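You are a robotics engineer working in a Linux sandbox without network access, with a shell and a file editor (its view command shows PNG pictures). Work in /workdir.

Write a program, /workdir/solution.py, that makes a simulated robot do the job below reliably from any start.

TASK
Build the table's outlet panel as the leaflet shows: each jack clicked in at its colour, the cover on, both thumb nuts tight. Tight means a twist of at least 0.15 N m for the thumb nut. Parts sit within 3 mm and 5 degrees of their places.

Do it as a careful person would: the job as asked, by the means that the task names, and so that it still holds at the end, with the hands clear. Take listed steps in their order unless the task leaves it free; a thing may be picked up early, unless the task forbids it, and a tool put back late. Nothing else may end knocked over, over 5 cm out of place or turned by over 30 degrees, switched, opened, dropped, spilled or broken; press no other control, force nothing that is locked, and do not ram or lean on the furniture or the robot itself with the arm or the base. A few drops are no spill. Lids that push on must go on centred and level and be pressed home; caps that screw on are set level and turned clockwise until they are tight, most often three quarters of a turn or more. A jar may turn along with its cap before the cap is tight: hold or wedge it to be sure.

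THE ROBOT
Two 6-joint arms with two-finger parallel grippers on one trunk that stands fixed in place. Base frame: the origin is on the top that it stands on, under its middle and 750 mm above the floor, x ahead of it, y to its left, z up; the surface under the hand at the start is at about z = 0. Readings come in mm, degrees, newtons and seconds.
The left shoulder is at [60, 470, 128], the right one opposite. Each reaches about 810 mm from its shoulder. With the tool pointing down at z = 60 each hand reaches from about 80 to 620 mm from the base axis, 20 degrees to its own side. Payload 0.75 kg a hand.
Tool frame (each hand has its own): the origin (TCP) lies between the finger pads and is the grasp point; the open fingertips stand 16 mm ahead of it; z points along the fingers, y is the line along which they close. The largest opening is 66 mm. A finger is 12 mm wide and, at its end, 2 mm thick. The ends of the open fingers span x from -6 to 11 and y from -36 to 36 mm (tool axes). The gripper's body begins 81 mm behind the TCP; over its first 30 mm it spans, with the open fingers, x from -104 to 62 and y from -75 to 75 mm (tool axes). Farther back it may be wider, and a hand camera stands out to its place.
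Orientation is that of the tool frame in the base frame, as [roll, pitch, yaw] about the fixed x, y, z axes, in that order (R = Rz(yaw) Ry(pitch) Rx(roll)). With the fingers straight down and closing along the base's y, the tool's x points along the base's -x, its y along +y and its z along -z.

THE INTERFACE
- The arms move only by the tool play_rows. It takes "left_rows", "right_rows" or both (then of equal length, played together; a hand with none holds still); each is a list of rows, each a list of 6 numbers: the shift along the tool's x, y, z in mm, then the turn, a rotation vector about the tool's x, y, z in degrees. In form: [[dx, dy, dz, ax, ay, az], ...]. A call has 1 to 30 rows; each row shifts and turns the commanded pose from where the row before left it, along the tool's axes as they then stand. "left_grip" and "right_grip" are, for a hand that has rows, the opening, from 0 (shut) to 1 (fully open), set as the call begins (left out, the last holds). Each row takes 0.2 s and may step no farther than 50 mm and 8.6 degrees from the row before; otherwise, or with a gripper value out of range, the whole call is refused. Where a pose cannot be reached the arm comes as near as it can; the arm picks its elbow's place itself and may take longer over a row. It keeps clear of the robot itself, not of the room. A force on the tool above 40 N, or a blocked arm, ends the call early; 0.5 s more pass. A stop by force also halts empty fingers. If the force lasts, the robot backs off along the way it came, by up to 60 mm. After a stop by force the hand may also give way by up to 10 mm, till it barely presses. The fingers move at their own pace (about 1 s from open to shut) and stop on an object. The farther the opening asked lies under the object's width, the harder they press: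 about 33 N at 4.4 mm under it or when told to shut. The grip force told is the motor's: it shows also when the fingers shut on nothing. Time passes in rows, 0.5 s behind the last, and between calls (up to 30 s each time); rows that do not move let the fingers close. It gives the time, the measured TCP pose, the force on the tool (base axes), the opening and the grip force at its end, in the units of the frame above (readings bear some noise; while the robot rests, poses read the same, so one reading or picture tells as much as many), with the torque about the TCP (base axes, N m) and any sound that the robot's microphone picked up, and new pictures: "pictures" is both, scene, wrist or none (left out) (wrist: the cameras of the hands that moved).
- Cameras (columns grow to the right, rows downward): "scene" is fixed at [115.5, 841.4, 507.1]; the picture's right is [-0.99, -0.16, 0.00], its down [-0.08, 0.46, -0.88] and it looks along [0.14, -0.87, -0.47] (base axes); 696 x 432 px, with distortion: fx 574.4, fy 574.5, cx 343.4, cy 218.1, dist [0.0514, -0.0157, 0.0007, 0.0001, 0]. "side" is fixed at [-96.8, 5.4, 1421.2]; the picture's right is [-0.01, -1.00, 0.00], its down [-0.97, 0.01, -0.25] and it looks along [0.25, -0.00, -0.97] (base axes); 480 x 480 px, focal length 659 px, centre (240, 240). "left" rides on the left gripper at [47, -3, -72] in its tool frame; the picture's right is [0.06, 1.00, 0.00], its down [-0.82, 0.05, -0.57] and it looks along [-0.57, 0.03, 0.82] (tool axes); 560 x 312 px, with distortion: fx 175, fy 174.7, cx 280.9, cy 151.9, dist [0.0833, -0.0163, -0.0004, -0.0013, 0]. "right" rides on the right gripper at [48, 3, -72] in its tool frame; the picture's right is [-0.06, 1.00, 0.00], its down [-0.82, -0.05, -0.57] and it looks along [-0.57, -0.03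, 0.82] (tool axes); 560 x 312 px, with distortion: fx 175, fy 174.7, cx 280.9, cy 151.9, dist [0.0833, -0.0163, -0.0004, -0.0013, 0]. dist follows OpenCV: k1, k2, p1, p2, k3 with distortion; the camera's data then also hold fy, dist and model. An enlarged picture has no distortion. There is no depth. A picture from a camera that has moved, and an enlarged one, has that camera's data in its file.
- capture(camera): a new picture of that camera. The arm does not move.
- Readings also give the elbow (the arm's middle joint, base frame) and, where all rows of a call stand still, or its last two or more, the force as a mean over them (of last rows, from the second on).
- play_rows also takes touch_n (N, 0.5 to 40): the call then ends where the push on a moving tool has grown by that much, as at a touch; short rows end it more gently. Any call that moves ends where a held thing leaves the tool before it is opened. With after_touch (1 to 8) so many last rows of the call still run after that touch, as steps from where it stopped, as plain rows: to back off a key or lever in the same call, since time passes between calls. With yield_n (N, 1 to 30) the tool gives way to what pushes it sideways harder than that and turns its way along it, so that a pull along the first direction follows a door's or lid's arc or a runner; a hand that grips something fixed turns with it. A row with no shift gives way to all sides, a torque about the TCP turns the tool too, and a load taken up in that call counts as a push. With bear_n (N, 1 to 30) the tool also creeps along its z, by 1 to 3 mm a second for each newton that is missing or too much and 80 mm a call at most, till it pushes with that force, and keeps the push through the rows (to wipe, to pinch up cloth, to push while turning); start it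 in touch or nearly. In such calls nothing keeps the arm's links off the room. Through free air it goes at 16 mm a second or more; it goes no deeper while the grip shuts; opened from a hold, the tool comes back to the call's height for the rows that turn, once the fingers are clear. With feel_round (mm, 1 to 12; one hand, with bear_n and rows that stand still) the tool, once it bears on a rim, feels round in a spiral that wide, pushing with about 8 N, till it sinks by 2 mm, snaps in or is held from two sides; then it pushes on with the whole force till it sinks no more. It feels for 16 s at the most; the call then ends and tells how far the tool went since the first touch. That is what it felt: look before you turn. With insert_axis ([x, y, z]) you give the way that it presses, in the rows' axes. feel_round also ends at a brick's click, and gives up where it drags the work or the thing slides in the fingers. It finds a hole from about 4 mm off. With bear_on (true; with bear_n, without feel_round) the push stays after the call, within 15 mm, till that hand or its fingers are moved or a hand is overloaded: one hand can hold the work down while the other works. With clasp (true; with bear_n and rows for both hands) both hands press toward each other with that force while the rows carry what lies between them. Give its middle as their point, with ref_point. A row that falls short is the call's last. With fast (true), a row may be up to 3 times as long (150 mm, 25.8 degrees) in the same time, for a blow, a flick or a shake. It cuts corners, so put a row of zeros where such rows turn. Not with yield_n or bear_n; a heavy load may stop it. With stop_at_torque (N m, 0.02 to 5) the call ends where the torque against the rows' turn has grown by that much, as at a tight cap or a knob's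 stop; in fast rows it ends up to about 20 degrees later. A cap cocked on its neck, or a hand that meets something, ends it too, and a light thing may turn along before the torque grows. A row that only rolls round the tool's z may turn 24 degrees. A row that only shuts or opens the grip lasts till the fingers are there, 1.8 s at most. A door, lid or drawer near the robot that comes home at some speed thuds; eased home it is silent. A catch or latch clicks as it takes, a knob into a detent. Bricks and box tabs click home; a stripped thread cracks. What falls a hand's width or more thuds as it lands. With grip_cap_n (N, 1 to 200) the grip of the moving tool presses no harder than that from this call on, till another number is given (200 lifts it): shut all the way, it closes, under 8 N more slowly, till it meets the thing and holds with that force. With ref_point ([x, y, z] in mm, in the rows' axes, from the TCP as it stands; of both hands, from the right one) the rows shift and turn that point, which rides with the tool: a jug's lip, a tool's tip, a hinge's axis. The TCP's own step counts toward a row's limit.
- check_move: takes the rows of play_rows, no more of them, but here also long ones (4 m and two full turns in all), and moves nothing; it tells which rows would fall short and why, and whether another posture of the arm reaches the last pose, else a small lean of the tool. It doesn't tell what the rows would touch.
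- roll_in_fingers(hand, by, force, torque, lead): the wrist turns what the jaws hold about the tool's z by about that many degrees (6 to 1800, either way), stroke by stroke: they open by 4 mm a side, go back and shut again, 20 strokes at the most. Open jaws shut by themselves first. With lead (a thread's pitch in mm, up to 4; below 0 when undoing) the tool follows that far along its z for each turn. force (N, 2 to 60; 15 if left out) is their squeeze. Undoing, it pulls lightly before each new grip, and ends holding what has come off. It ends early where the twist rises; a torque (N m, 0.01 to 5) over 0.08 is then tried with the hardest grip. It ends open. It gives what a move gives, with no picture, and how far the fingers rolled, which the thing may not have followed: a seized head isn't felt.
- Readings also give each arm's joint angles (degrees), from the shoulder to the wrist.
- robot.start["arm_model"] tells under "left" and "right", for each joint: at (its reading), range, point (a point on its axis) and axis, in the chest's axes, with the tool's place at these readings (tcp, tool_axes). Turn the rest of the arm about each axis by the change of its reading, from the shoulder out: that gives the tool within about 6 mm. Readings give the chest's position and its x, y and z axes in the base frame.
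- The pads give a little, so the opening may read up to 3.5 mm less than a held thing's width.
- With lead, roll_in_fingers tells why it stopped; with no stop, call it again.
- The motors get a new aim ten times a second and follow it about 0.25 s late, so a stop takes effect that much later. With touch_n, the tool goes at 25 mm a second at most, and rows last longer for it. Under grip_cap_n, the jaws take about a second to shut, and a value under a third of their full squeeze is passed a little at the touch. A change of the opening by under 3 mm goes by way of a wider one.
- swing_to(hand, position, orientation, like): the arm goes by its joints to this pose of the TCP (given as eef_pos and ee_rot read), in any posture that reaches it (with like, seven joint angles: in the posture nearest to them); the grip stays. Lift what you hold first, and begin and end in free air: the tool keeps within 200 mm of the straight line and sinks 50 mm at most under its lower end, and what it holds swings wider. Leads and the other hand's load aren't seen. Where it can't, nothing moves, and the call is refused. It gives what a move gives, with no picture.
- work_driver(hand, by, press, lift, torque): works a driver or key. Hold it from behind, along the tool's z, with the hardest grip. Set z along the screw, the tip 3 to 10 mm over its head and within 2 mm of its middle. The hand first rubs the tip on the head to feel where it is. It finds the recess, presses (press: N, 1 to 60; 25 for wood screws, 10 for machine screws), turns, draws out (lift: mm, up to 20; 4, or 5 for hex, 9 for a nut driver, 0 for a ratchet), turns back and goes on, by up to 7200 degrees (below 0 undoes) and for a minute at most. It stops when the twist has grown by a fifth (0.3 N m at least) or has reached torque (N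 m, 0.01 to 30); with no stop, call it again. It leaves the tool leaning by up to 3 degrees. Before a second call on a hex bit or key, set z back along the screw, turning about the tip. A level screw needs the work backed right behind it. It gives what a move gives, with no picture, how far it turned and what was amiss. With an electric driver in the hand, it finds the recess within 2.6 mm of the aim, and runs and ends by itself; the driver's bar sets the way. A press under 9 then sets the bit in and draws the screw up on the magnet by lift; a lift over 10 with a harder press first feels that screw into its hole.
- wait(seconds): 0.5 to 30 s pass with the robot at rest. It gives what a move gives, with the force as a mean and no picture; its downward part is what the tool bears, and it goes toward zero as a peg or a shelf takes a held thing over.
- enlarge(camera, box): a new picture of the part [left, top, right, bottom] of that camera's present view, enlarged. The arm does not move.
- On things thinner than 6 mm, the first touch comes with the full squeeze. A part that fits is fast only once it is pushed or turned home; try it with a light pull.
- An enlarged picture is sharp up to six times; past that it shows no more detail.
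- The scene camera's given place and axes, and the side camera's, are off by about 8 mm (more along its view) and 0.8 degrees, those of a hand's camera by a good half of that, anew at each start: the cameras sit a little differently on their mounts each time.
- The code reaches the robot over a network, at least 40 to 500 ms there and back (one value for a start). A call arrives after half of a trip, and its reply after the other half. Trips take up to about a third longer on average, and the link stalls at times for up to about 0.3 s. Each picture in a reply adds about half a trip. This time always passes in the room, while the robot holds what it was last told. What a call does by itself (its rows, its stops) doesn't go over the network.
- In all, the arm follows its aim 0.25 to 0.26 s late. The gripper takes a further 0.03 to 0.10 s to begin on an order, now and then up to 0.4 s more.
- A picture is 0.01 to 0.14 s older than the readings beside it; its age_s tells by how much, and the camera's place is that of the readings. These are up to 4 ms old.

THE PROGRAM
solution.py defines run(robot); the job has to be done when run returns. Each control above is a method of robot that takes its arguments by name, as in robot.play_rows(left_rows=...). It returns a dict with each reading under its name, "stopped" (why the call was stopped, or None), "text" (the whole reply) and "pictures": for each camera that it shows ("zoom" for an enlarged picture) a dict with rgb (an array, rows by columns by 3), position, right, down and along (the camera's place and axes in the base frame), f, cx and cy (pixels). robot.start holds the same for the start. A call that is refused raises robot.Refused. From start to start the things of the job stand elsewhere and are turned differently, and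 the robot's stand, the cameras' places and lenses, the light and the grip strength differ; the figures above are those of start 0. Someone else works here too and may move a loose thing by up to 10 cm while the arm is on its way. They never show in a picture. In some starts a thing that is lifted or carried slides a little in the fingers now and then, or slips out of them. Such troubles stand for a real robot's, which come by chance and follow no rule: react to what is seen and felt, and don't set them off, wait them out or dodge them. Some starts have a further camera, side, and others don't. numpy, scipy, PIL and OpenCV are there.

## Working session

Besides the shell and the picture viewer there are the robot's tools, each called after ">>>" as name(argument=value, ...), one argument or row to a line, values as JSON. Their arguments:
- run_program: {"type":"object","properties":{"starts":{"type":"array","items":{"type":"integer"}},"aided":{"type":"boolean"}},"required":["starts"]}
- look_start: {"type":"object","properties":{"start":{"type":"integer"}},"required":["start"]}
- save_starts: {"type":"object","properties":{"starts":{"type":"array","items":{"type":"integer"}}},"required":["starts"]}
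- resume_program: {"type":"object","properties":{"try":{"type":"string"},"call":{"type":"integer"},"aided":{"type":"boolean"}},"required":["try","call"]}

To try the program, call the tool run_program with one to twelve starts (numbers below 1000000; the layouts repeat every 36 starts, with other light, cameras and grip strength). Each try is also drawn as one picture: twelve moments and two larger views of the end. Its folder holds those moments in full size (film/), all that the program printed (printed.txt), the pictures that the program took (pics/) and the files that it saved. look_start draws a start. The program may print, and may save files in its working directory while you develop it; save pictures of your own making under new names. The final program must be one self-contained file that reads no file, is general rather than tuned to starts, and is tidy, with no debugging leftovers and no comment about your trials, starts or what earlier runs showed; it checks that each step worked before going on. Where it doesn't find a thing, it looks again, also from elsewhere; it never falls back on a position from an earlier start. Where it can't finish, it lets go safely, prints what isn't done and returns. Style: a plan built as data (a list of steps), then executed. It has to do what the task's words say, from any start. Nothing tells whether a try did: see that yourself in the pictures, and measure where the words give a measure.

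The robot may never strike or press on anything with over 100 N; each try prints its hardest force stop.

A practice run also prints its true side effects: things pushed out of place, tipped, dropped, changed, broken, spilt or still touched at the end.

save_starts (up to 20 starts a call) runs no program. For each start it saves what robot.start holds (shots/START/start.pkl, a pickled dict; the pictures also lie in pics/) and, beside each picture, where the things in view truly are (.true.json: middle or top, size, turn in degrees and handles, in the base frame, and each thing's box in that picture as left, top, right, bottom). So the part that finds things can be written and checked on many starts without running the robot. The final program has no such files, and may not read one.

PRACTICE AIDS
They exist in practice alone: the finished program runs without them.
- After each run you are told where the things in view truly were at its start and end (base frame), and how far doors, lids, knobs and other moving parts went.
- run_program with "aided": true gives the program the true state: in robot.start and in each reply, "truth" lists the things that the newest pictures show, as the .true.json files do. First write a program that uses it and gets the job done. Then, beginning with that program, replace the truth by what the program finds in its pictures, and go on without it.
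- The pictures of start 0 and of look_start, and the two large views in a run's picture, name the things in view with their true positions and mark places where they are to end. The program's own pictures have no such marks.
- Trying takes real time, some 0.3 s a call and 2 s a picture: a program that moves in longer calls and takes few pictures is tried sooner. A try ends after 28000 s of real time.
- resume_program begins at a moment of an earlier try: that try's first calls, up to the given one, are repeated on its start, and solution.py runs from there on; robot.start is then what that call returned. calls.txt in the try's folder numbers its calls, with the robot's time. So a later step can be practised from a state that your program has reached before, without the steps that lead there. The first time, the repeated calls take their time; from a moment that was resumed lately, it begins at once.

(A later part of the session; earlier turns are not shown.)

```bash
cd /workdir; cat src/f_calib.py src/g_find.py src/h_plan.py
```

```text
# ---------------------------------------------------------------- finding the chassis, and the arms' errors

ERROR_SIZES = np.array([1, 0.6, 0.5, 3, 2, 3, 0.3, 0.3, 1, 0.3, 0.3, 0.1, 4, 3, 2.5, 0.3, 0.4])


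def chassis_by_strips(view):
    """The chassis's rough pose from its red and blue label strips, or None."""
    r, g, b = np.moveaxis(log_colour(view.smooth), 2, 0)
    bars = []
    for mask in ((r - g > 0.35) & (abs(g - b) < 0.45 * (r - g)), (b - r > 0.45) & (g > r)):
        mask = cv2.morphologyEx(mask.astype(np.uint8) * view.clear, cv2.MORPH_CLOSE, np.ones((7, 9), np.uint8))
        count, labels, stats, _ = cv2.connectedComponentsWithStats(mask)
        blobs = [view.on_plane(np.argwhere(labels == k)[:, ::-1], BAY_FLOOR)[:, :2]
                 for k in range(1, count) if stats[k, cv2.CC_STAT_AREA] > 40]
        bars.append([p for p in blobs if 30 < np.ptp(p, axis=0).max() < 230])
    best, size = None, 0
    for red in bars[0]:
        for blue in bars[1]:
            both = np.vstack([red, blue])
            along = np.linalg.svd(both - both.mean(0), full_matrices=False)[2][0]
            along *= np.sign(along @ (blue.mean(0) - red.mean(0)))
            across = np.array([-along[1], along[0]])
            end, begin = np.percentile(red @ along, 99.5), np.percentile(blue @ along, 0.5)
            if -5 < begin - end < 25 and np.std(both @ across) < 7 and len(both) > size:
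                middle = along * (end + begin) / 2 + across * (np.mean(both @ across) + 35.9)
                best, size = flat(*middle, 0, np.degrees(np.arctan2(along[1], along[0]))), len(both)
    return best


class Calibration:
    """Solves for the chassis's place and each arm's errors from all views of the chassis and the fingers."""

    def __init__(self, arms):
        self.arms, self.views, self.place = arms, [], None
        self.told = {arm: arm.mount for arm in arms}
        self.finger_views = {arm: [] for arm in arms}
        self.covariance = np.diag(np.r_[ERROR_SIZES, ERROR_SIZES, 30, 30, 5] ** 2)

    @property
    def chassis(self):
        return flat(*self.place[:2], 0, self.place[2])

    def seen_from(self, arm, q, unknowns):
        errors = unknowns[:-3].reshape(2, -1)[self.arms.index(arm)]
        return inv(arm.tool_at(q, errors) @ arm.mount) @ flat(*unknowns[-3:-1], 0, unknowns[-1])

    def unknowns(self):
        return np.r_[self.arms[0].errors, self.arms[1].errors, self.place]

    def doubt(self, arm):
        """The spread of where the chassis may appear to this arm's camera now."""
        now = self.unknowns()
        M = self.seen_from(arm, arm.q, now)
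        J = np.array([step_of(inv(M) @ self.seen_from(arm, arm.q, now + e)) for e in 1e-3 * np.eye(len(now))]).T * 1e3
        floor = spread_of(1.5, 0.4, inv(M)[:3, 3])
        return np.linalg.cholesky(J @ self.covariance @ J.T + floor @ floor.T)

    def add_fingers(self, arm, view):
        sure = len(self.finger_views[arm]) > 1
        T, found, info = fit(View(view.picture, view.camera), fingers(arm.opening, False), arm.tool,
                             spread_of(1.5 if sure else 4, 0.4, arm.mount[:3, 3]), searches=2 if sure else 3)
        if found > 0.5:
            self.finger_views[arm].append((inv(view.camera) @ T, np.linalg.cholesky(info + 1e-6 * np.eye(6)).T))

            def misfit(change):
                mount = self.told[arm] @ step(change)
                parts = [root @ step_of(inv(mount @ F)) for F, root in self.finger_views[arm]]
                return np.concatenate([p / np.sqrt(1 + norm(p) / 6) for p in parts] + [change / [3, 3, 5, 0.5, 0.5, 0.5]])

            arm.mount = self.told[arm] @ step(least_squares(misfit, np.zeros(6)).x)
        return found

    def add_chassis(self, arm, view, T, info):
        M = inv(view.camera) @ T
        floor = spread_of(0.4, 0.12, inv(M)[:3, 3])
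        root = np.linalg.inv(np.linalg.cholesky(np.linalg.inv(info + 1e-6 * np.eye(6)) + floor @ floor.T))
        self.views.append((arm, arm.q.copy(), inv(M), root))
        if self.place is None:
            self.place = np.r_[T[:2, 3], yaw_of(T)]

        def misfit(unknowns):
            parts = [root @ step_of(back @ self.seen_from(who, q, unknowns)) for who, q, back, root in self.views]
            return np.concatenate([p / np.sqrt(1 + norm(p) / 5) for p in parts] + [unknowns[:-3] / np.tile(ERROR_SIZES, 2)])

        solved = least_squares(misfit, self.unknowns(), method="lm", xtol=1e-4, ftol=1e-4)
        self.arms[0].errors, self.arms[1].errors, self.place = np.split(solved.x, [len(ERROR_SIZES), -3])
        self.covariance = np.linalg.inv(solved.jac.T @ solved.jac)

    def first_look(self, arm):
        """Finds the chassis without knowing this arm's errors."""
        spots = [(370, -70), (430, -150), (320, 0), (450, 30), (300, -200)]
        for spot in ([] if self.place is None else [self.place[:2] - (20, 0)]) + spots:
            q = arm.facing(np.r_[spot, 0], 300, heading=0)
            if q is None or arm.follow((q, 45)):
                continue
            view = arm.picture(FAR_BOX)
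            rough = chassis_by_strips(view)
            if rough is not None:
                turned = spread_of(2, (3, 3, 1), (0, -36, BAY_FLOOR))
                nearer = np.r_[0.03 * apply(inv(rough), view.camera[:3, 3]), 0, 0, 0]
                spread = np.linalg.cholesky(turned @ turned.T + np.outer(nearer, nearer))
                T, found, info = fit(view, SHAPES["chassis"], rough, spread, searches=4)
                if found > 0.4:
                    self.add_fingers(arm, view)
                    return self.add_chassis(arm, view, T, info / 10)
        raise Trouble("the chassis was not found")

    def look(self, arm, others=()):
        view = arm.picture()
        T, found, info = fit(view, SHAPES["chassis"], self.chassis, self.doubt(arm), others, searches=3)
        self.add_fingers(arm, view)
        if found > 0.5:
            self.add_chassis(arm, view, T, info)
        return found

    def tour(self, arm):
        """Looks at the chassis with the wrist turned and leaning in several ways."""
        side = 1 if arm.hand == "left" else -1
        for x, height, heading, tilt, opening in ((110, 170, 0, 0, 66), (140, 130, -45, -12, 40), (110, 110, -90, 0, 20),
                                                  (150, 120, -90, 15, 50), (60, 110, -90, -15, 30), (130, 110, 90, 0, 66),
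                                                  (100, 130, 45, 10, 10), (150, 110, 0, 0, 66)):
            for outward in (0, 30, 60, 90):
                point = apply(self.chassis, (-side * (x + outward), 0, height))
                q = arm.joints_for(pose(point, down(self.place[2] + 90 + side * heading, tilt)))
                if arm.reaches(q):
                    arm.follow((q, 45), opening=opening)
                    arm.hold_still()
                    self.look(arm)
                    break
# ---------------------------------------------------------------- finding the parts

LEVEL, SPAN = 25.0, 175


class Thing:
    def __init__(self, name, T, score=0.0):
        self.name, self.shape, self.T, self.score, self.fitted = name, SHAPES[name], T, score, False

    @property
    def middle(self):
        return apply(self.T, (0, 0, self.shape.size[2] / 2))

    @property
    def upright(self):
        return lean_of(self.T) < 30

    def overlaps(self, other):
        if norm(self.T[:3, 3] - other.T[:3, 3]) > (norm(self.shape.size) + norm(other.shape.size)) / 2:
            return False
        for a, b in ((self, other), (other, self)):
            inside = abs(apply(inv(a.T), b.middle) - (0, 0, a.shape.size[2] / 2)) - a.shape.size / 2
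            if inside.max() < b.shape.size.min() / 2 - 3:
                return True
        return False


def rests(name, lying):
    """The ways a part can rest: its pose under the middle of its upper face, and that face's size and height."""
    size = SHAPES[name].size
    if name == "cover":
        return [(pose((-167.85, 0, 0)), (38.8, 51, 23.3))]
    found = []
    for R in map(turn, [(0, 0, 0)] + lying * [(90, 0, 0), (0, 90, 0), (180, 0, 0)]):
        upper = abs(R @ size).round(1) - (0, 2.4 * (size[2] > 36 and R[2, 2] > 0.5), 0)
        found.append((pose((0, 0, upper[2] / 2) - R[:, 2] * size[2] / 2, R), tuple(upper)))
    return found


def tones(colours):
    """Brightness, and tint in two components."""
    r, g, b = np.moveaxis(log_colour(colours), -1, 0)
    return (r + g + b) / 3, (r - g) / 2 ** 0.5, (r + g - 2 * b) / 6 ** 0.5


def likeness(seen, expected, brighter=0.0, slack=0.4, tinted=True):
    """From 0 to 1: how well two tones agree, given that light and sheen change brightness and pale the tint."""
    (light, a, b), (light0, a0, b0) = seen, expected
    scale = np.clip((a * a0 + b * b0) / (a0 ** 2 + b0 ** 2 + 1e-6), 0.5, 1.55)
    off = ((a - scale * a0) ** 2 + (b - scale * b0) ** 2) / (0.15 + 0.12 * scale * np.hypot(a0, b0)) ** 2
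    return 1 / (1 + off * tinted + ((light - light0 - brighter) / slack) ** 2)


def colour_match(view, shape, T):
    """How well the part's upper side has the colours that it should."""
    box_ = view.pixels(apply(T, shape.corners.reshape(-1, 3)))
    lo, hi = np.maximum(box_.min(0), 0), np.minimum(box_.max(0), view.rgb.shape[1::-1])
    uv = np.stack(np.meshgrid(*np.linspace(lo, hi, 24).T), -1).reshape(-1, 2)
    depth, expected = view.cast([(shape, T)], uv)
    lit = (abs(expected[:, None] - shape.colour).max(2) < 0.1).any(1)
    keep = view.shows(uv) & np.isfinite(depth) & lit
    if keep.sum() < 8:
        return 0.0
    seen, expected = tones(view.colours(uv[keep])), tones(expected[keep])
    brighter = np.median(seen[0] - expected[0])
    hollow = expected[0] < tones(shape.main_colour)[0] - 0.45
    return likeness(seen, expected, brighter, tinted=~hollow | (shape.size[0] > 40)).mean() / (1 + (brighter / 0.7) ** 2)


def outlines(view, sizes):
    """For each size of upper face: how well a rectangle's edges show at each place, and at which turn."""
    eye, centre = view.camera[:3, 3], view.on_plane(view.centre, LEVEL)
    pixel = norm(centre - eye) / 200
    grid = (np.arange(2 * SPAN + 1) - SPAN) * pixel
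    plan = centre + np.stack(np.broadcast_arrays(grid[None], grid[:, None], 0), -1)
    uv = view.pixels(plan)
    colours, shown = view.colours(uv), cv2.erode(np.float32(view.shows(uv)), np.ones((3, 3)))
    image = cv2.GaussianBlur(log_colour(colours), (0, 0), 0.5)
    best = {size: np.zeros((2,) + shown.shape, np.float32) for size in sizes}
    for yaw in range(0, 180, 10):
        M = cv2.getRotationMatrix2D((SPAN, SPAN), yaw, 1)
        turned, seen, edges = cv2.warpAffine(image, M, shown.shape), cv2.warpAffine(shown, M, shown.shape), []
        for across in (np.outer(np.ones(5), (-0.1, 0, 0.1)), np.outer((-0.1, 0, 0.1), np.ones(5))):
            edge = cv2.sqrt(cv2.transform(cv2.filter2D(turned, -1, across) ** 2, np.ones((1, 3)))) * seen
            edges.append(edge / (edge + 0.06))
        edges = [np.maximum(edges[axis] - 0.3 * edges[1 - axis], 0) for axis in (0, 1)]
        for size in sizes:
            half = np.array(size[:2]) / 2 / pixel * (eye[2] - LEVEL) / (eye[2] - size[2] - 2.5)
            sides = []
            for axis in (0, 1):
                along = cv2.blur(edges[axis], (1, max(int(2 * half[1 - axis]) - 4, 1) | 1)[::1 - 2 * axis])
                sides += [np.roll(along, sign * round(half[axis]), 1 - axis) for sign in (-1, 1)]
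            score = sum(sides) / 6 + np.minimum(np.minimum(*sides[:2]), np.minimum(*sides[2:])) / 3
            score = cv2.warpAffine(score, M, shown.shape, flags=cv2.WARP_INVERSE_MAP | cv2.INTER_LINEAR)
            np.copyto(best[size][1], yaw, where=score > best[size][0])
            np.maximum(score, best[size][0], out=best[size][0])
    return plan, pixel, tones(colours), best


def guesses(view, lying):
    """(score, name, rest, place, view) where the view may show a part; lying tells for each name if it may lie."""
    ways = [(name, rest, size) for name in lying for rest, size in rests(name, lying[name])]
    plan, pixel, colours, best = outlines(view, {size for _, _, size in ways})
    eye, found = view.camera[:3, 3], []
    alike = {name: np.float32(likeness(colours, tones(SHAPES[name].main_colour), slack=0.6)) for name in lying}
    for name, rest, size in ways:
        score, yaws = best[size]
        score = score * cv2.blur(alike[name], (int(min(size[:2]) / pixel) | 1,) * 2) ** 0.7
        peaks = np.argwhere((score == cv2.dilate(score, np.ones((7, 7)))) & (score > 0.1))
        for row, column in peaks[np.argsort(-score[tuple(peaks.T)])][:8]:
            x, y, _ = eye + (plan[row, column] - eye) * (eye[2] - size[2] - 2.5) / (eye[2] - LEVEL)
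            found.append((score[row, column], name, rest, flat(x, y, 2.5, yaws[row, column]), view))
    return found


def examine(view, name, T, shift, angle, others=(), searches=2, colour_weight=0.5):
    """A resting part fitted to the view, with a score for its edges and colours."""
    shape, up = SHAPES[name], abs(T[2, :3])
    pivot, lean = np.array([0, 0, shape.size[2] / 2]), 0.5
    if name == "cover":
        pivot[0] = np.clip(apply(inv(T), view.on_plane(view.centre, 24))[0], -STUD_X, STUD_X)
    if (name == "barrier" or "jack" in name) and T[2, 2] > 0.9:
        others, lean = list(others) + [(HOLDER, T)], 1.5
    spread = spread_of(shift + (min(shift, 2.5) - shift) * up, lean + (angle - lean) * up, pivot)
    T, found, _ = fit(view, shape, T, spread, others, searches)
    return Thing(name, T, found * colour_match(view, shape, T) ** colour_weight)


def best_views(views, thing):
    """The views that show the whole thing, the sharpest first."""
    corners = apply(thing.T, thing.shape.corners.reshape(-1, 3))
    shown = [(view.shows(view.pixels(corners)).mean(), view) for view in views]
    shown.sort(key=lambda pair: norm(pair[1].camera[:3, 3] - thing.middle) / (pair[0] + 0.01))
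    return [view for share, view in shown if share > (0.3 if thing.name == "cover" else 0.7)]


def confirm(views, view, name, T):
    """The part fitted to a view, scored by that view and by the best of the others."""
    thing = examine(view, name, T, 3, 5)
    for other in [v for v in best_views(views, thing) if v is not view][:1 if thing.score > 0.4 else 0]:
        worse, thing = sorted((thing, examine(other, name, thing.T, 2, 2)), key=lambda t: t.score)
        thing.score += 0.3 * (worse.score - thing.score)
    return thing


def find_parts(views, wanted, allowed):
    """The likely parts in the views, best first; wanted is {name: (how many, may be lying)}."""
    lying = {name: may_lie for name, (_, may_lie) in wanted.items()}
    pool = sorted((guess for view in views for guess in guesses(view, lying)), key=lambda guess: -guess[0])
    found = []
    for name, (count, may_lie) in wanted.items():
        shape, options = SHAPES[name], []
        sure = [t for t in found if t.score > 0.7]
        for score, _, rest, place, view in (guess for guess in pool if guess[1] == name):
            rough = Thing(name, place @ rest)
            if len(options) < (200 if may_lie else 100) and allowed(rough) and not any(t.overlaps(rough) for t in sure):
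                for T in (place @ flat(0, 0, 0, a) @ rest for a in (0, 90, 180, 270)):
                    options.append((Thing(name, T, score * colour_match(view, shape, T) ** 2), view))
        tried, good = [], 0
        for rough, view in sorted(options, key=lambda option: -option[0].score):
            there = [t for t in tried if t.overlaps(rough) and t.upright == rough.upright]
            if len(there) >= (1 if any(t.score > 0.78 for t in there) else 3):
                continue
            if len(tried) >= 4 * count + 6 + 4 * may_lie or (good >= count and not any(t.overlaps(rough) for t in tried)):
                continue
            tried.append(confirm(views, view, name, rough.T))
            good += tried[-1].score > 0.78 and not there
        found += tried
    chosen = []
    for thing in sorted(found, key=lambda t: -t.score - 0.05 * t.upright):
        if thing.score > 0.35 and not any(thing.overlaps(t) for t in chosen):
            chosen.append(thing)
    return chosen
# ---------------------------------------------------------------- choosing grasps

# tip: how high the fingertips hold the part for fitting it; across: the axes along which they may close then,
# with their costs; turns: the turns under which it is the same; slide: how it may shift and turn in the fingers.
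# clear: the height above its seat at which it clears all else; play: how roomy the way in is; stages: for each
# rim on the way in, the height at which it is lined up, and the gates (aim, limit) that it must then sink to.
Kind = namedtuple("Kind", "tip across turns slide clear play stages")
INTO_BAY = (17, ((4, 7.5), (-2, 4)))
MODULE = Kind(17, {1: 0}, (0, 180), (3, 0.3, 3, 0.4, 5, 0.4), 40, 1.0, (INTO_BAY,))
JACK = MODULE._replace(tip=21.5, across={1: 0, 0: 5}, clear=20, stages=((23, ((10, 13.5), (-2, 10))),))
KINDS = dict.fromkeys(("mains", "fuse", "charger", "video", "blank"), MODULE) | {
    "white carrier": MODULE._replace(turns=(0,)), "black carrier": MODULE._replace(turns=(0,)),
    "barrier": MODULE._replace(across={0: 0, 1: 25}, clear=16),
    "end block": MODULE._replace(clear=48, stages=((51, ((37, 41),)), INTO_BAY)),
    "red jack": JACK, "yellow jack": JACK, "blue jack": JACK, "green jack": JACK,
    "cover": Kind(8, {1: 0}, (0, 180), (3, 0.3, 1, 0.3, 2, 0.4), 36, 1.0, ((28, ((14, 17.5), (7, 10.5), (-3, 3.7))),)),
    "nut": Kind(3, {1: 0}, (0, 120, 240), (2.5, 0.3, 1, 0.2, 0.2, 0.2), 7, 1.5, ((10, ((-1, 7),)),))}

Grasp = namedtuple("Grasp", "arm hold width opening cost")


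def corners_of(shape, T):
    return apply(T, shape.corners.reshape(-1, 3))


def hand_points(opening):
    """Points on the fingers, open this far, and on the gripper's body."""
    points = [(FINGER_X + x * (5.5 + 0.235 * back), side * (opening / 2 + out * (1.5 + 0.36 * back)), FINGER_TIP - back)
              for back in (0, 5, 10, 16, 22, 30, 40, 55, 70) for x in (-1, -0.3, 0.3, 1) for side in (-1, 1) for out in (0, 1)]
    points += [(x, y, z) for x in np.linspace(-104, 62, 9) for y in np.linspace(-75, 75, 7) for z in (-81, -111)]
    return np.array(points + [(x, y, -68) for x in (35, 50, 66) for y in (-22, 0, 22)])


class Room:
    """What stands on the table, as boxes, to keep the hands clear of."""

    def __init__(self, things, chassis, arms):
        boxes = [(thing.T, thing.shape.lo.min(0), thing.shape.hi.max(0)) for thing in things]
        boxes += [(chassis, (-187, -25.5, 0), (187, 25.5, BAY_TOP)), (chassis, (-187, -46, 0), (187, 46, BAY_FLOOR))]
        boxes += [(chassis, (x - 3, -3, 0), (x + 3, 3, STUD_TOP)) for x in (-STUD_X, STUD_X)]
        boxes += [(np.eye(4), (-45, -45, 0), (45, 45, 600)), (np.eye(4), (-58, -58, 0), (58, 58, 60))]
        self.back = np.array([inv(b[0]) for b in boxes])
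        self.lo, self.hi = (np.array([b[i] for b in boxes], float) for i in (1, 2))
        self.shoulders = [arm.kin.shoulder[:2] for arm in arms]
        self.leaflet = chassis[0, 3] + 165

    def gap(self, points):
        local = np.einsum("bij,pj->bpi", self.back[:, :3, :3], points) + self.back[:, None, :3, 3]
        beyond = np.maximum(self.lo[:, None] - local, local - self.hi[:, None])
        gaps = [(norm(np.maximum(beyond, 0)) + np.minimum(beyond.max(2), 0)).min(), 2 * points[:, 2].min() + 2]
        for at in self.shoulders:
            out = norm(points[:, :2] - at)
            gaps += [np.maximum(out - 98, points[:, 2] - 20).min(), (out - 55).min()]
        return min(gaps)

    def cost(self, tool, opening):
        """Grows as the hand comes near anything; infinite where it would touch."""
        points = hand_points(opening)
        world, body = apply(tool, points), points[:, 2] < -60
        gap = min(self.gap(world[~body]), self.gap(world[body]) - 4)
        near = world[abs(world[:, 1]) < 260]
        over = np.max(near[:, 0] - 0.4 * near[:, 2] - self.leaflet, initial=0)
        return np.inf if gap < 0.5 else 60 / gap + over / 2


def holding(heading, tilt, tip):
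    """The tool's pose in a part's frame, with the fingertips' middle at tip."""
    R = down(heading, tilt)
    return pose(tip - R @ (FINGER_X, 0, FINGER_TIP), R)


def posture(arm, T):
    """The cost of working at this tool pose and coming down on it."""
    low, high = arm.joints_for(T), arm.joints_for(raised(T, 85))
    if not (arm.reaches(low) and arm.reaches(high) and abs(low[5] - high[5]) < 90 and low[4] > 20):
        return np.inf
    return max(0, 58 - low[2]) / 2 + max(0, abs(low[5]) - 150) / 2


def grasps(arms, thing, T, room, fitting):
    """The ways to take the thing at T, best first: for fitting it, or else for moving or tipping it."""
    size, kind, found = thing.shape.size, KINDS[thing.name], []
    frame, axes, tilts, headings = np.eye(4), kind.across, range(-35, 36, 5), (0, 180)
    if not fitting:
        up = np.sign(T[2, :3]) * (abs(T[2, :3]) == abs(T[2, :3]).max())
        level = np.eye(3)[np.flatnonzero(up == 0)[0]]
        frame = pose((0, 0, size[2] / 2) - up * size / 2, np.c_[level, np.cross(up, level), up])
        size, axes = abs(frame[:3, :3].T @ size), {0: 0, 1: 0}
        tilts = (0, 10, -10, 20, -20, 30, -30, 40, -40, 45, -45, 50, -50)
    if thing.name == "nut" and fitting:
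        tilts, headings = (0,), range(0, 360, 30)
    for axis, heading, tilt in product(axes, headings, tilts):
        if size[axis] > FULL_OPENING - 10:
            continue
        height = kind.tip if lean_of(T) < 30 and abs(tilt) < 40 else max(size[2] / 2 - 3, 1.5)
        hold = frame @ holding(heading + 90 * (axis == 0), tilt, (0, 0, height + 5 * abs(np.sin(np.radians(tilt)))))
        if thing.name == "nut" and fitting:
            hold = hold @ pose((FINGER_X, 0, 0))
        price = {size[axis] + play: room.cost(T @ hold, size[axis] + play) + extra for play, extra in ((14, 0), (7, 6))}
        opening = min(price, key=price.get)
        for arm in arms if np.isfinite(price[opening]) else ():
            cost = posture(arm, T @ hold) + price[opening] + (tilt ** 2 / 12 if fitting else abs(tilt) / 3) + axes[axis]
            if np.isfinite(cost):
                found.append(Grasp(arm, hold, size[axis], opening, cost))
    return sorted(found, key=lambda g: g.cost)


def best_route(choices, goals, room):
    """The cheapest (cost, grasp, goal) that takes a thing to one of the goals."""
    best = (np.inf, None, None)
    for grasp in choices:
        for goal in goals if grasp.cost < best[0] else ():
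            cost = grasp.cost + posture(grasp.arm, goal @ grasp.hold)
            if cost < best[0]:
                cost += room.cost(goal @ grasp.hold, grasp.width + 7)
                best = (cost, grasp, goal) if cost < best[0] else best
    return best
```

```bash
cd /workdir; cat src/i_look.py src/j_work.py
```

```text
# ---------------------------------------------------------------- keeping track of the table

# The spots that the cameras look at, as rings round a shoulder: (radius, bearings outward from straight ahead).
SURVEYS = (((170, (80, 30, -20, -80)), (300, (-83, -48, -13, 22)), (430, (17, -8, -33, -58, -80)), (560, (-66, -43, -20, 3))),
           ((140, (110, 55, -50, -105)), (240, (-100, -65, -30, 5, 45)), (365, (28, 0, -24, -46, -69, -92)),
            (495, (-88, -70, -50, -31, -10, 12))))


class Bench:
    """The arms, and what is known of the things on the table."""

    def __init__(self, robot):
        self.robot = robot
        self.arms = [Arm(robot, hand) for hand in ("left", "right")]
        self.calibration = Calibration(self.arms)
        self.things, self.chassis, self.busy, self.maps = [], None, None, []

    def use(self, arm):
        """Sends the other arm out of the way."""
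        if self.busy is not arm:
            self.arms[arm is self.arms[0]].park()
        self.busy = arm

    def calibrate(self):
        for arm in self.arms[::-1]:
            self.use(arm)
            arm.sync()
            self.calibration.first_look(arm)
            self.calibration.tour(arm)
        self.chassis = Thing("chassis", self.calibration.chassis)

    def room(self, without=None):
        return Room([t for t in self.things if t is not without], self.chassis.T, self.arms)

    def around(self, view, *without):
        """The things that may hide others in this view."""
        near = [t for t in self.things + [self.chassis] if t not in without]
        return [(t.shape, t.T) for t in near if t.shape.size[0] > 100 or
                np.all(abs(view.pixels(t.middle) - view.centre) < view.centre + 100)]

    def look_at(self, point, distance, arm=None, heading=None, slant=0, box=WIDE_BOX):
        if arm is None:
            arm = min(self.arms, key=lambda a: a.bearing(point)[1] - 60 * (a is self.busy))
        q = arm.facing(np.asarray(point, float), distance, heading, slant)
        if q is None:
            return None
        self.use(arm)
        arm.travel(q, opening=FULL_OPENING)
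        return arm.picture(box)

    def survey(self, rings):
        views = []
        for arm in sorted(self.arms, key=lambda a: a is not self.busy):
            outward = np.sign(arm.kin.shoulder[1])
            spots = [arm.kin.shoulder[:2] + r * about_z(outward * a)[:2, 0] for r, bearings in rings for a in bearings]
            views += [self.look_at((x, y, 20), 340, arm) for x, y in spots if y < 475]
        views = [view for view in views if view]
        self.maps += [Roughness(view) for view in views]
        return views

    def may_be(self, thing):
        """Tells whether a loose thing could be there."""
        near = min(arm.bearing(thing.middle)[1] for arm in self.arms)
        return 95 < near < 680 and thing.middle[0] > -60 and not any(thing.overlaps(t) for t in self.things + [self.chassis])

    def accept(self, views, wanted):
        """Adds the wanted things that the views show, with a closer look at the doubtful; returns what is still wanted."""
        wanted = dict(wanted)
        for thing in find_parts(views, wanted, self.may_be):
            if thing.name not in wanted or not self.may_be(thing):
                continue
            count, may_lie = wanted[thing.name]
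            first = thing.score
            if thing.score < 0.74 or not thing.upright:
                view = self.look_at(thing.middle, 200, slant=20) if thing.name != "cover" else None
                closer = find_parts([view], {thing.name: (1, may_lie)}, thing.overlaps) if view else []
                thing = closer[0] if closer else Thing(thing.name, thing.T, thing.score * (view is None))
            note("cand", thing.name, thing.middle, "%.2f %.2f" % (first, thing.score), thing.upright)
            if thing.score > 0.62:
                self.things.append(thing)
                wanted[thing.name] = (count - 1, may_lie)
                wanted = {name: want for name, want in wanted.items() if want[0]}
        return wanted

    def find_all(self, names):
        wanted = {name: (names.count(name), "jack" in name) for name in SHAPES if name in names}
        for rings in SURVEYS:
            wanted = wanted and self.accept(self.survey(rings), wanted)

    def search(self, name, near=None):
        """Looks for a part in any posture: round a point if one is given, then all over the table."""
        wanted, views = {name: (1, name != "cover")}, []
        for shifts in () if near is None else (((0, 0), (-50, 30)), ((90, 0), (-45, 100), (-45, -100))):
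            views += [self.look_at((*(near[:2] + shift), 20), 300, slant=10) for shift in shifts]
            wanted = wanted and self.accept([view for view in views if view], wanted)
            if not wanted:
                return
        for rings in SURVEYS:
            wanted = wanted and self.accept(self.survey(rings), wanted)
        if wanted:
            raise Trouble(f"the {name} was not found")

    def panel(self):
        """The chassis and all that is fitted to it, as one shape."""
        parts = [self.chassis] + [thing for thing in self.things if thing.fitted]
        return Shape([(apply(inv(self.chassis.T) @ thing.T, corners), colour, disc) for thing in parts
                      for corners, colour, disc in zip(thing.shape.corners, thing.shape.colour, thing.shape.disc)], 1.5)

    def find_panel(self):
        """Looks for the chassis again, as it may have been moved."""
        for shift in ((0, 0), (-60, -60), (-60, 60), (60, 0)):
            view = self.look_at((*(self.chassis.T[:2, 3] + shift), 0), 300, heading=0, box=FAR_BOX)
            if view is not None:
                fits = [fit(view, self.panel(), levelled(rough), spread_of((3, 3, 1), (0.3, 0.3, 1)), searches=3)
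                        for rough in (self.chassis.T, chassis_by_strips(view)) if rough is not None]
                T, found, _ = max(fits, key=lambda result: result[1])
                note("panel", ["%.2f" % f[1] for f in fits], step_of(inv(self.chassis.T) @ T))
                if found > 0.55:
                    return self.shift_panel(levelled(T))
        raise Trouble("the chassis was not found")

    def relocate(self, view, thing, shift, angle):
        """Corrects a resting thing's pose from a view; tells whether the view showed it there."""
        seen = examine(view, thing.name, thing.T, shift, angle, self.around(view, thing), 3 if shift > 2 else 2, 0.25)
        note("reloc", thing.name, "%.2f" % seen.score, step_of(inv(thing.T) @ seen.T))
        if seen.score > 0.45:
            thing.T = seen.T
        return seen.score > 0.45

    def expect(self, view, thing, shift, angle):
        if view is None or not self.relocate(view, thing, shift, angle):
            raise Trouble(f"the {thing.name} is not where it was expected")

    def shift_panel(self, T):
        """Takes a new pose of the chassis for all that is fitted to it."""
        change = T @ inv(self.chassis.T)
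        for thing in self.things:
            thing.T = change @ thing.T if thing.fitted else thing.T
        self.chassis.T = T

    def clutter(self, points):
        """How strong the edges are that the survey showed at these points on the table."""
        seen = [roughness.at(points) for roughness in self.maps]
        return min((np.percentile(values, 90) for values in seen if np.isfinite(values).all()), default=0.05)
# ---------------------------------------------------------------- handling the parts

FIRM_HOLD = (0.5, 0.25, 0.6, 0.4, 0.4, 0.3)
TRAY_FLOOR = 5.0


def in_part(spread, hold):
    """A spread given in the tool's axes, about the fingertips, as one in the held part's axes."""
    R, tip = hold[:3, :3], apply(hold, (FINGER_X, 0, FINGER_TIP - 4))
    turns = R * np.array(spread[3:])
    return np.block([[R * np.array(spread[:3]), np.cross(tip, np.radians(turns).T).T], [np.zeros((3, 3)), turns]])


class Handler(Bench):
    """Takes parts up and moves them. hold is the tool's pose in the held part's frame."""

    def __init__(self, robot):
        super().__init__(robot)
        self.held = self.grasp = self.gripped = self.hold = self.taken_from = None
        self.tries, self.dice = 0, np.random.default_rng(0)

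    def come_over(self, thing, grasp, height, spread, level=None):
        """Centres the open fingers above the thing; level is the height of what it stands on, where that is known."""
        arm = grasp.arm
        for _ in range(4):
            arm.settle_on(raised(thing.T @ grasp.hold, height), 20, opening=grasp.opening)
            view = arm.picture()
            self.expect(view, thing, *spread)
            if level is not None:
                top = thing.shape.size[2]
                thing.T[:3, 3] = view.on_plane(view.pixels(apply(thing.T, (0, 0, top))), level + top) - top * thing.T[:3, 2]
            miss = inv(raised(thing.T @ grasp.hold, height)) @ arm.tool
            note("over", step_of(miss))
            if norm(miss[:2, 3]) < (1.5 if level is None else 0.7) and norm(turn_of(miss[:3, :3])) < 2:
                break

    def touch_down(self, thing, grasp):
        """The height of what the thing stands on, felt with the open fingers."""
        arm = grasp.arm
        arm.must(arm.move(raised(thing.T @ grasp.hold, -7), 4))
        level = apply(arm.tool, (FINGER_X, 0, FINGER_TIP))[2]
        note("level", level, thing.T[2, 3], arm.reply[arm.hand + "_force"])
        if level > TRAY_FLOOR + 3.5:
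            raise Trouble(f"the fingers met something beside the {thing.name}")
        return level

    def pick(self, thing, grasp):
        arm, top = grasp.arm, corners_of(thing.shape, thing.T)[:, 2].max()
        rough, fine = (4, 3), (1.5, 1)
        if thing.name == "cover":
            end = min((apply(thing.T, (x, 0, top)) for x in (-150, 150)), key=lambda p: arm.bearing(p)[1])
            self.expect(self.look_at(end, 190, arm), thing, 4, 1)
            rough, fine = (1, 0.5), (0.5, 0.3)
        self.use(arm)
        over = top + 8 - apply(thing.T @ grasp.hold, (FINGER_X, 0, FINGER_TIP))[2]
        arm.travel(arm.joints_for(raised(thing.T @ grasp.hold, over + 43)), opening=grasp.opening + 20)
        self.expect(arm.picture(WIDE_BOX), thing, *rough)
        self.come_over(thing, grasp, over, fine)
        if thing.name == "nut" and thing.upright:
            self.come_over(thing, grasp, over, fine, self.touch_down(thing, grasp))
        arm.must(arm.move(thing.T @ grasp.hold, 5))
        arm.hold_still(1, opening=0)
        arm.hold_still(2)
        off = step_of(inv(thing.T @ grasp.hold) @ arm.tool)
        note("shut", arm.opening, grasp.width, off)
        if abs(arm.opening + 1 - grasp.width) > 3.5:
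            raise Trouble(f"the fingers did not close on the {thing.name}")
        self.held, self.grasp, self.taken_from = thing, grasp, thing.T
        self.gripped = self.hold = grasp.hold @ step(off * (1, 0, 1, 0, 1, 0))
        arm.must(arm.lift())

    def hover(self, T, height):
        """Carries the held thing over T, and finds from two pictures how it sits in the fingers."""
        arm, thing = self.grasp.arm, self.held
        depth = self.hold[2, 3] if thing.upright else 30
        arm.travel(arm.joints_for(raised(T @ self.hold, height + 32)), TRAVEL_HEIGHT + depth + 5)
        far = arm.picture()
        arm.settle_on(raised(T @ self.hold, height), 20)
        near = arm.picture()
        found = self.feel_hold(near.together_with(far), may_have_slid=True)
        return far, near, found

    def feel_hold(self, view, may_have_slid=False):
        """Updates the hold from a view; returns how well that shows the thing."""
        arm, thing = self.grasp.arm, self.held
        prior, slide = arm.tool @ inv(self.gripped), KINDS[thing.name].slide
        T, found, _ = fit(view, thing.shape, prior, in_part(np.minimum(FIRM_HOLD, slide), self.gripped), searches=0)
        if may_have_slid:
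            slid, better, _ = fit(view, thing.shape, prior, in_part(slide, self.gripped), searches=3)
            note("  wide", "%.2f %.2f" % (found, better), step_of(inv(prior) @ slid))
            if better > found + 0.02:
                T, found, self.gripped = slid, better, inv(slid) @ arm.tool
        if found > 0.5:
            self.hold, thing.T = inv(T) @ arm.tool, T
        note("  hold", "%.2f" % found, step_of(inv(self.gripped) @ self.hold))
        return found

    def let_go(self):
        arm, thing = self.grasp.arm, self.held
        thing.T, self.held = thing.T if thing.fitted else arm.tool @ inv(self.hold), None
        arm.ease()
        arm.hold_still(3, opening=self.grasp.width + 7)
        arm.must(arm.lift())

    def set_down(self, T):
        arm, thing = self.grasp.arm, self.held
        self.hover(T, 14)
        arm.must(arm.move(raised(T @ self.hold, -4), 3))
        note("set", step_of(inv(T) @ arm.tool @ inv(self.hold)))
        self.let_go()
        thing.T = pose((*thing.T[:2, 3], T[2, 3]), T[:3, :3])

    def spots(self, thing):
        """Clear places on the table, those first that both arms reach well."""
        room = self.room(thing)
        ring = np.array([(r * np.cos(a), r * np.sin(a), 4) for r in (0, 15) for a in np.arange(0, 6, 1.0)])
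        disc = np.array([(x, y, 2) for x in range(-32, 33, 3) for y in range(-32, 33, 3) if np.hypot(x, y) < 33])
        spots = []
        for x in range(110, 500, 20):
            for y in range(-200, 201, 20):
                gap = min(room.gap(ring + (x, y, 0) + (0, 0, 12)), room.leaflet - x - 30)
                if gap > 25 and room.gap(ring + (x, y, 0)) > 9:
                    spots.append((max(arm.bearing((x, y))[1] for arm in self.arms) - 2 * min(gap, 34) + max(0, 170 - np.hypot(x, y)), x, y))
        for _, x, y in sorted(spots):
            if self.clutter(disc + (x, y, 0)) < 0.02:
                yield x, y

    def choices(self, thing, room, fitting):
        """The grasps of a resting thing: low ones avoid rims, and after a failure their order is shuffled."""
        found = []
        for grasp in grasps(self.arms, thing, thing.T, room, fitting):
            tips = [(FINGER_X + x, side * (grasp.opening / 2 + y), FINGER_TIP) for x in (-4, 0, 4) for y in (0, 2, 4) for side in (-1, 1)]
            tips = apply(thing.T @ grasp.hold, tips)
            rims = 150 * self.clutter(tips) if tips[:, 2].mean() < TRAY_FLOOR + 6 else 0
            found.append(grasp._replace(cost=grasp.cost + rims + self.dice.uniform(-5, 5) * self.tries))
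        return sorted(found, key=lambda grasp: grasp.cost)

    def route(self, thing, goals):
        """The next (grasp, place, whether that is one of the goals) on the thing's way."""
        room, best = self.room(thing), (np.inf, None, None, False)
        if thing.upright:
            best = best_route(self.choices(thing, room, True), goals, room) + (True,)
        if best[0] < {"barrier": 130, "cover": 1e6}.get(thing.name, 45):
            return best[1:]
        choices = self.choices(thing, room, thing.name == "nut" and thing.upright)
        overturned = lean_of(thing.T) > 135
        ways = [rest for rest, _ in rests(thing.name, True)][1:3] if overturned else [np.eye(4)]
        for _, (x, y) in zip(range(6), self.spots(thing)):
            for yaw, way in product(range(0, 360, 30), ways):
                stop = flat(x, y, 0, yaw) @ way
                cost, grasp, _ = best_route(choices, [stop], room)
                if cost + 15 < best[0]:
                    cost += 15 if overturned else 15 + best_route(grasps(self.arms, thing, stop, room, True), goals, room)[0]
                    best = (cost, grasp, stop, False) if cost < best[0] else best
            if best[0] < 70 and not best[3]:
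                break
        if best[1] is None:
            raise Trouble(f"there is no way to take the {thing.name}")
        return best[1:]

    def fetch(self, thing, base, seat):
        """Takes the thing up in the way that suits its seat; returns the seat as turned."""
        for _ in range(4):
            self.shift_panel(levelled(self.chassis.T))
            grasp, goal, last = self.route(thing, [base.T @ seat @ flat(0, 0, 0, a) for a in KINDS[thing.name].turns])
            note("ROUTE", thing.name, grasp.arm.hand, round(lean_of(grasp.hold) - 180), grasp.width, round(grasp.cost), last, goal[:2, 3])
            self.pick(thing, grasp)
            if last:
                return inv(base.T) @ goal
            self.set_down(goal)
        raise Trouble(f"the {thing.name} could not be brought within reach")

    def free_hand(self):
        """Puts down what the working hand still holds, and lifts the hand clear."""
        arm, thing = self.busy, self.held
        arm.hold_still(2)
        arm.lose_aim()
        loose = thing and not thing.fitted
        if loose:
            thing.T = arm.tool @ inv(self.hold)
        if loose and arm.opening > self.grasp.width / 2:
            arm.must(arm.lift())
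            room, grasp = self.room(thing), self.grasp._replace(hold=self.hold, cost=0)
            stops = [flat(x, y, 0, yaw) for _, (x, y) in zip(range(4), self.spots(thing)) for yaw in range(0, 360, 45)]
            stop = None if thing.name == "cover" else best_route([grasp], stops, room)[2]
            self.set_down(self.taken_from if stop is None else stop)
        else:
            self.held = None
            arm.hold_still(3, opening=arm.opening + 7)
            arm.must(arm.lift())
```

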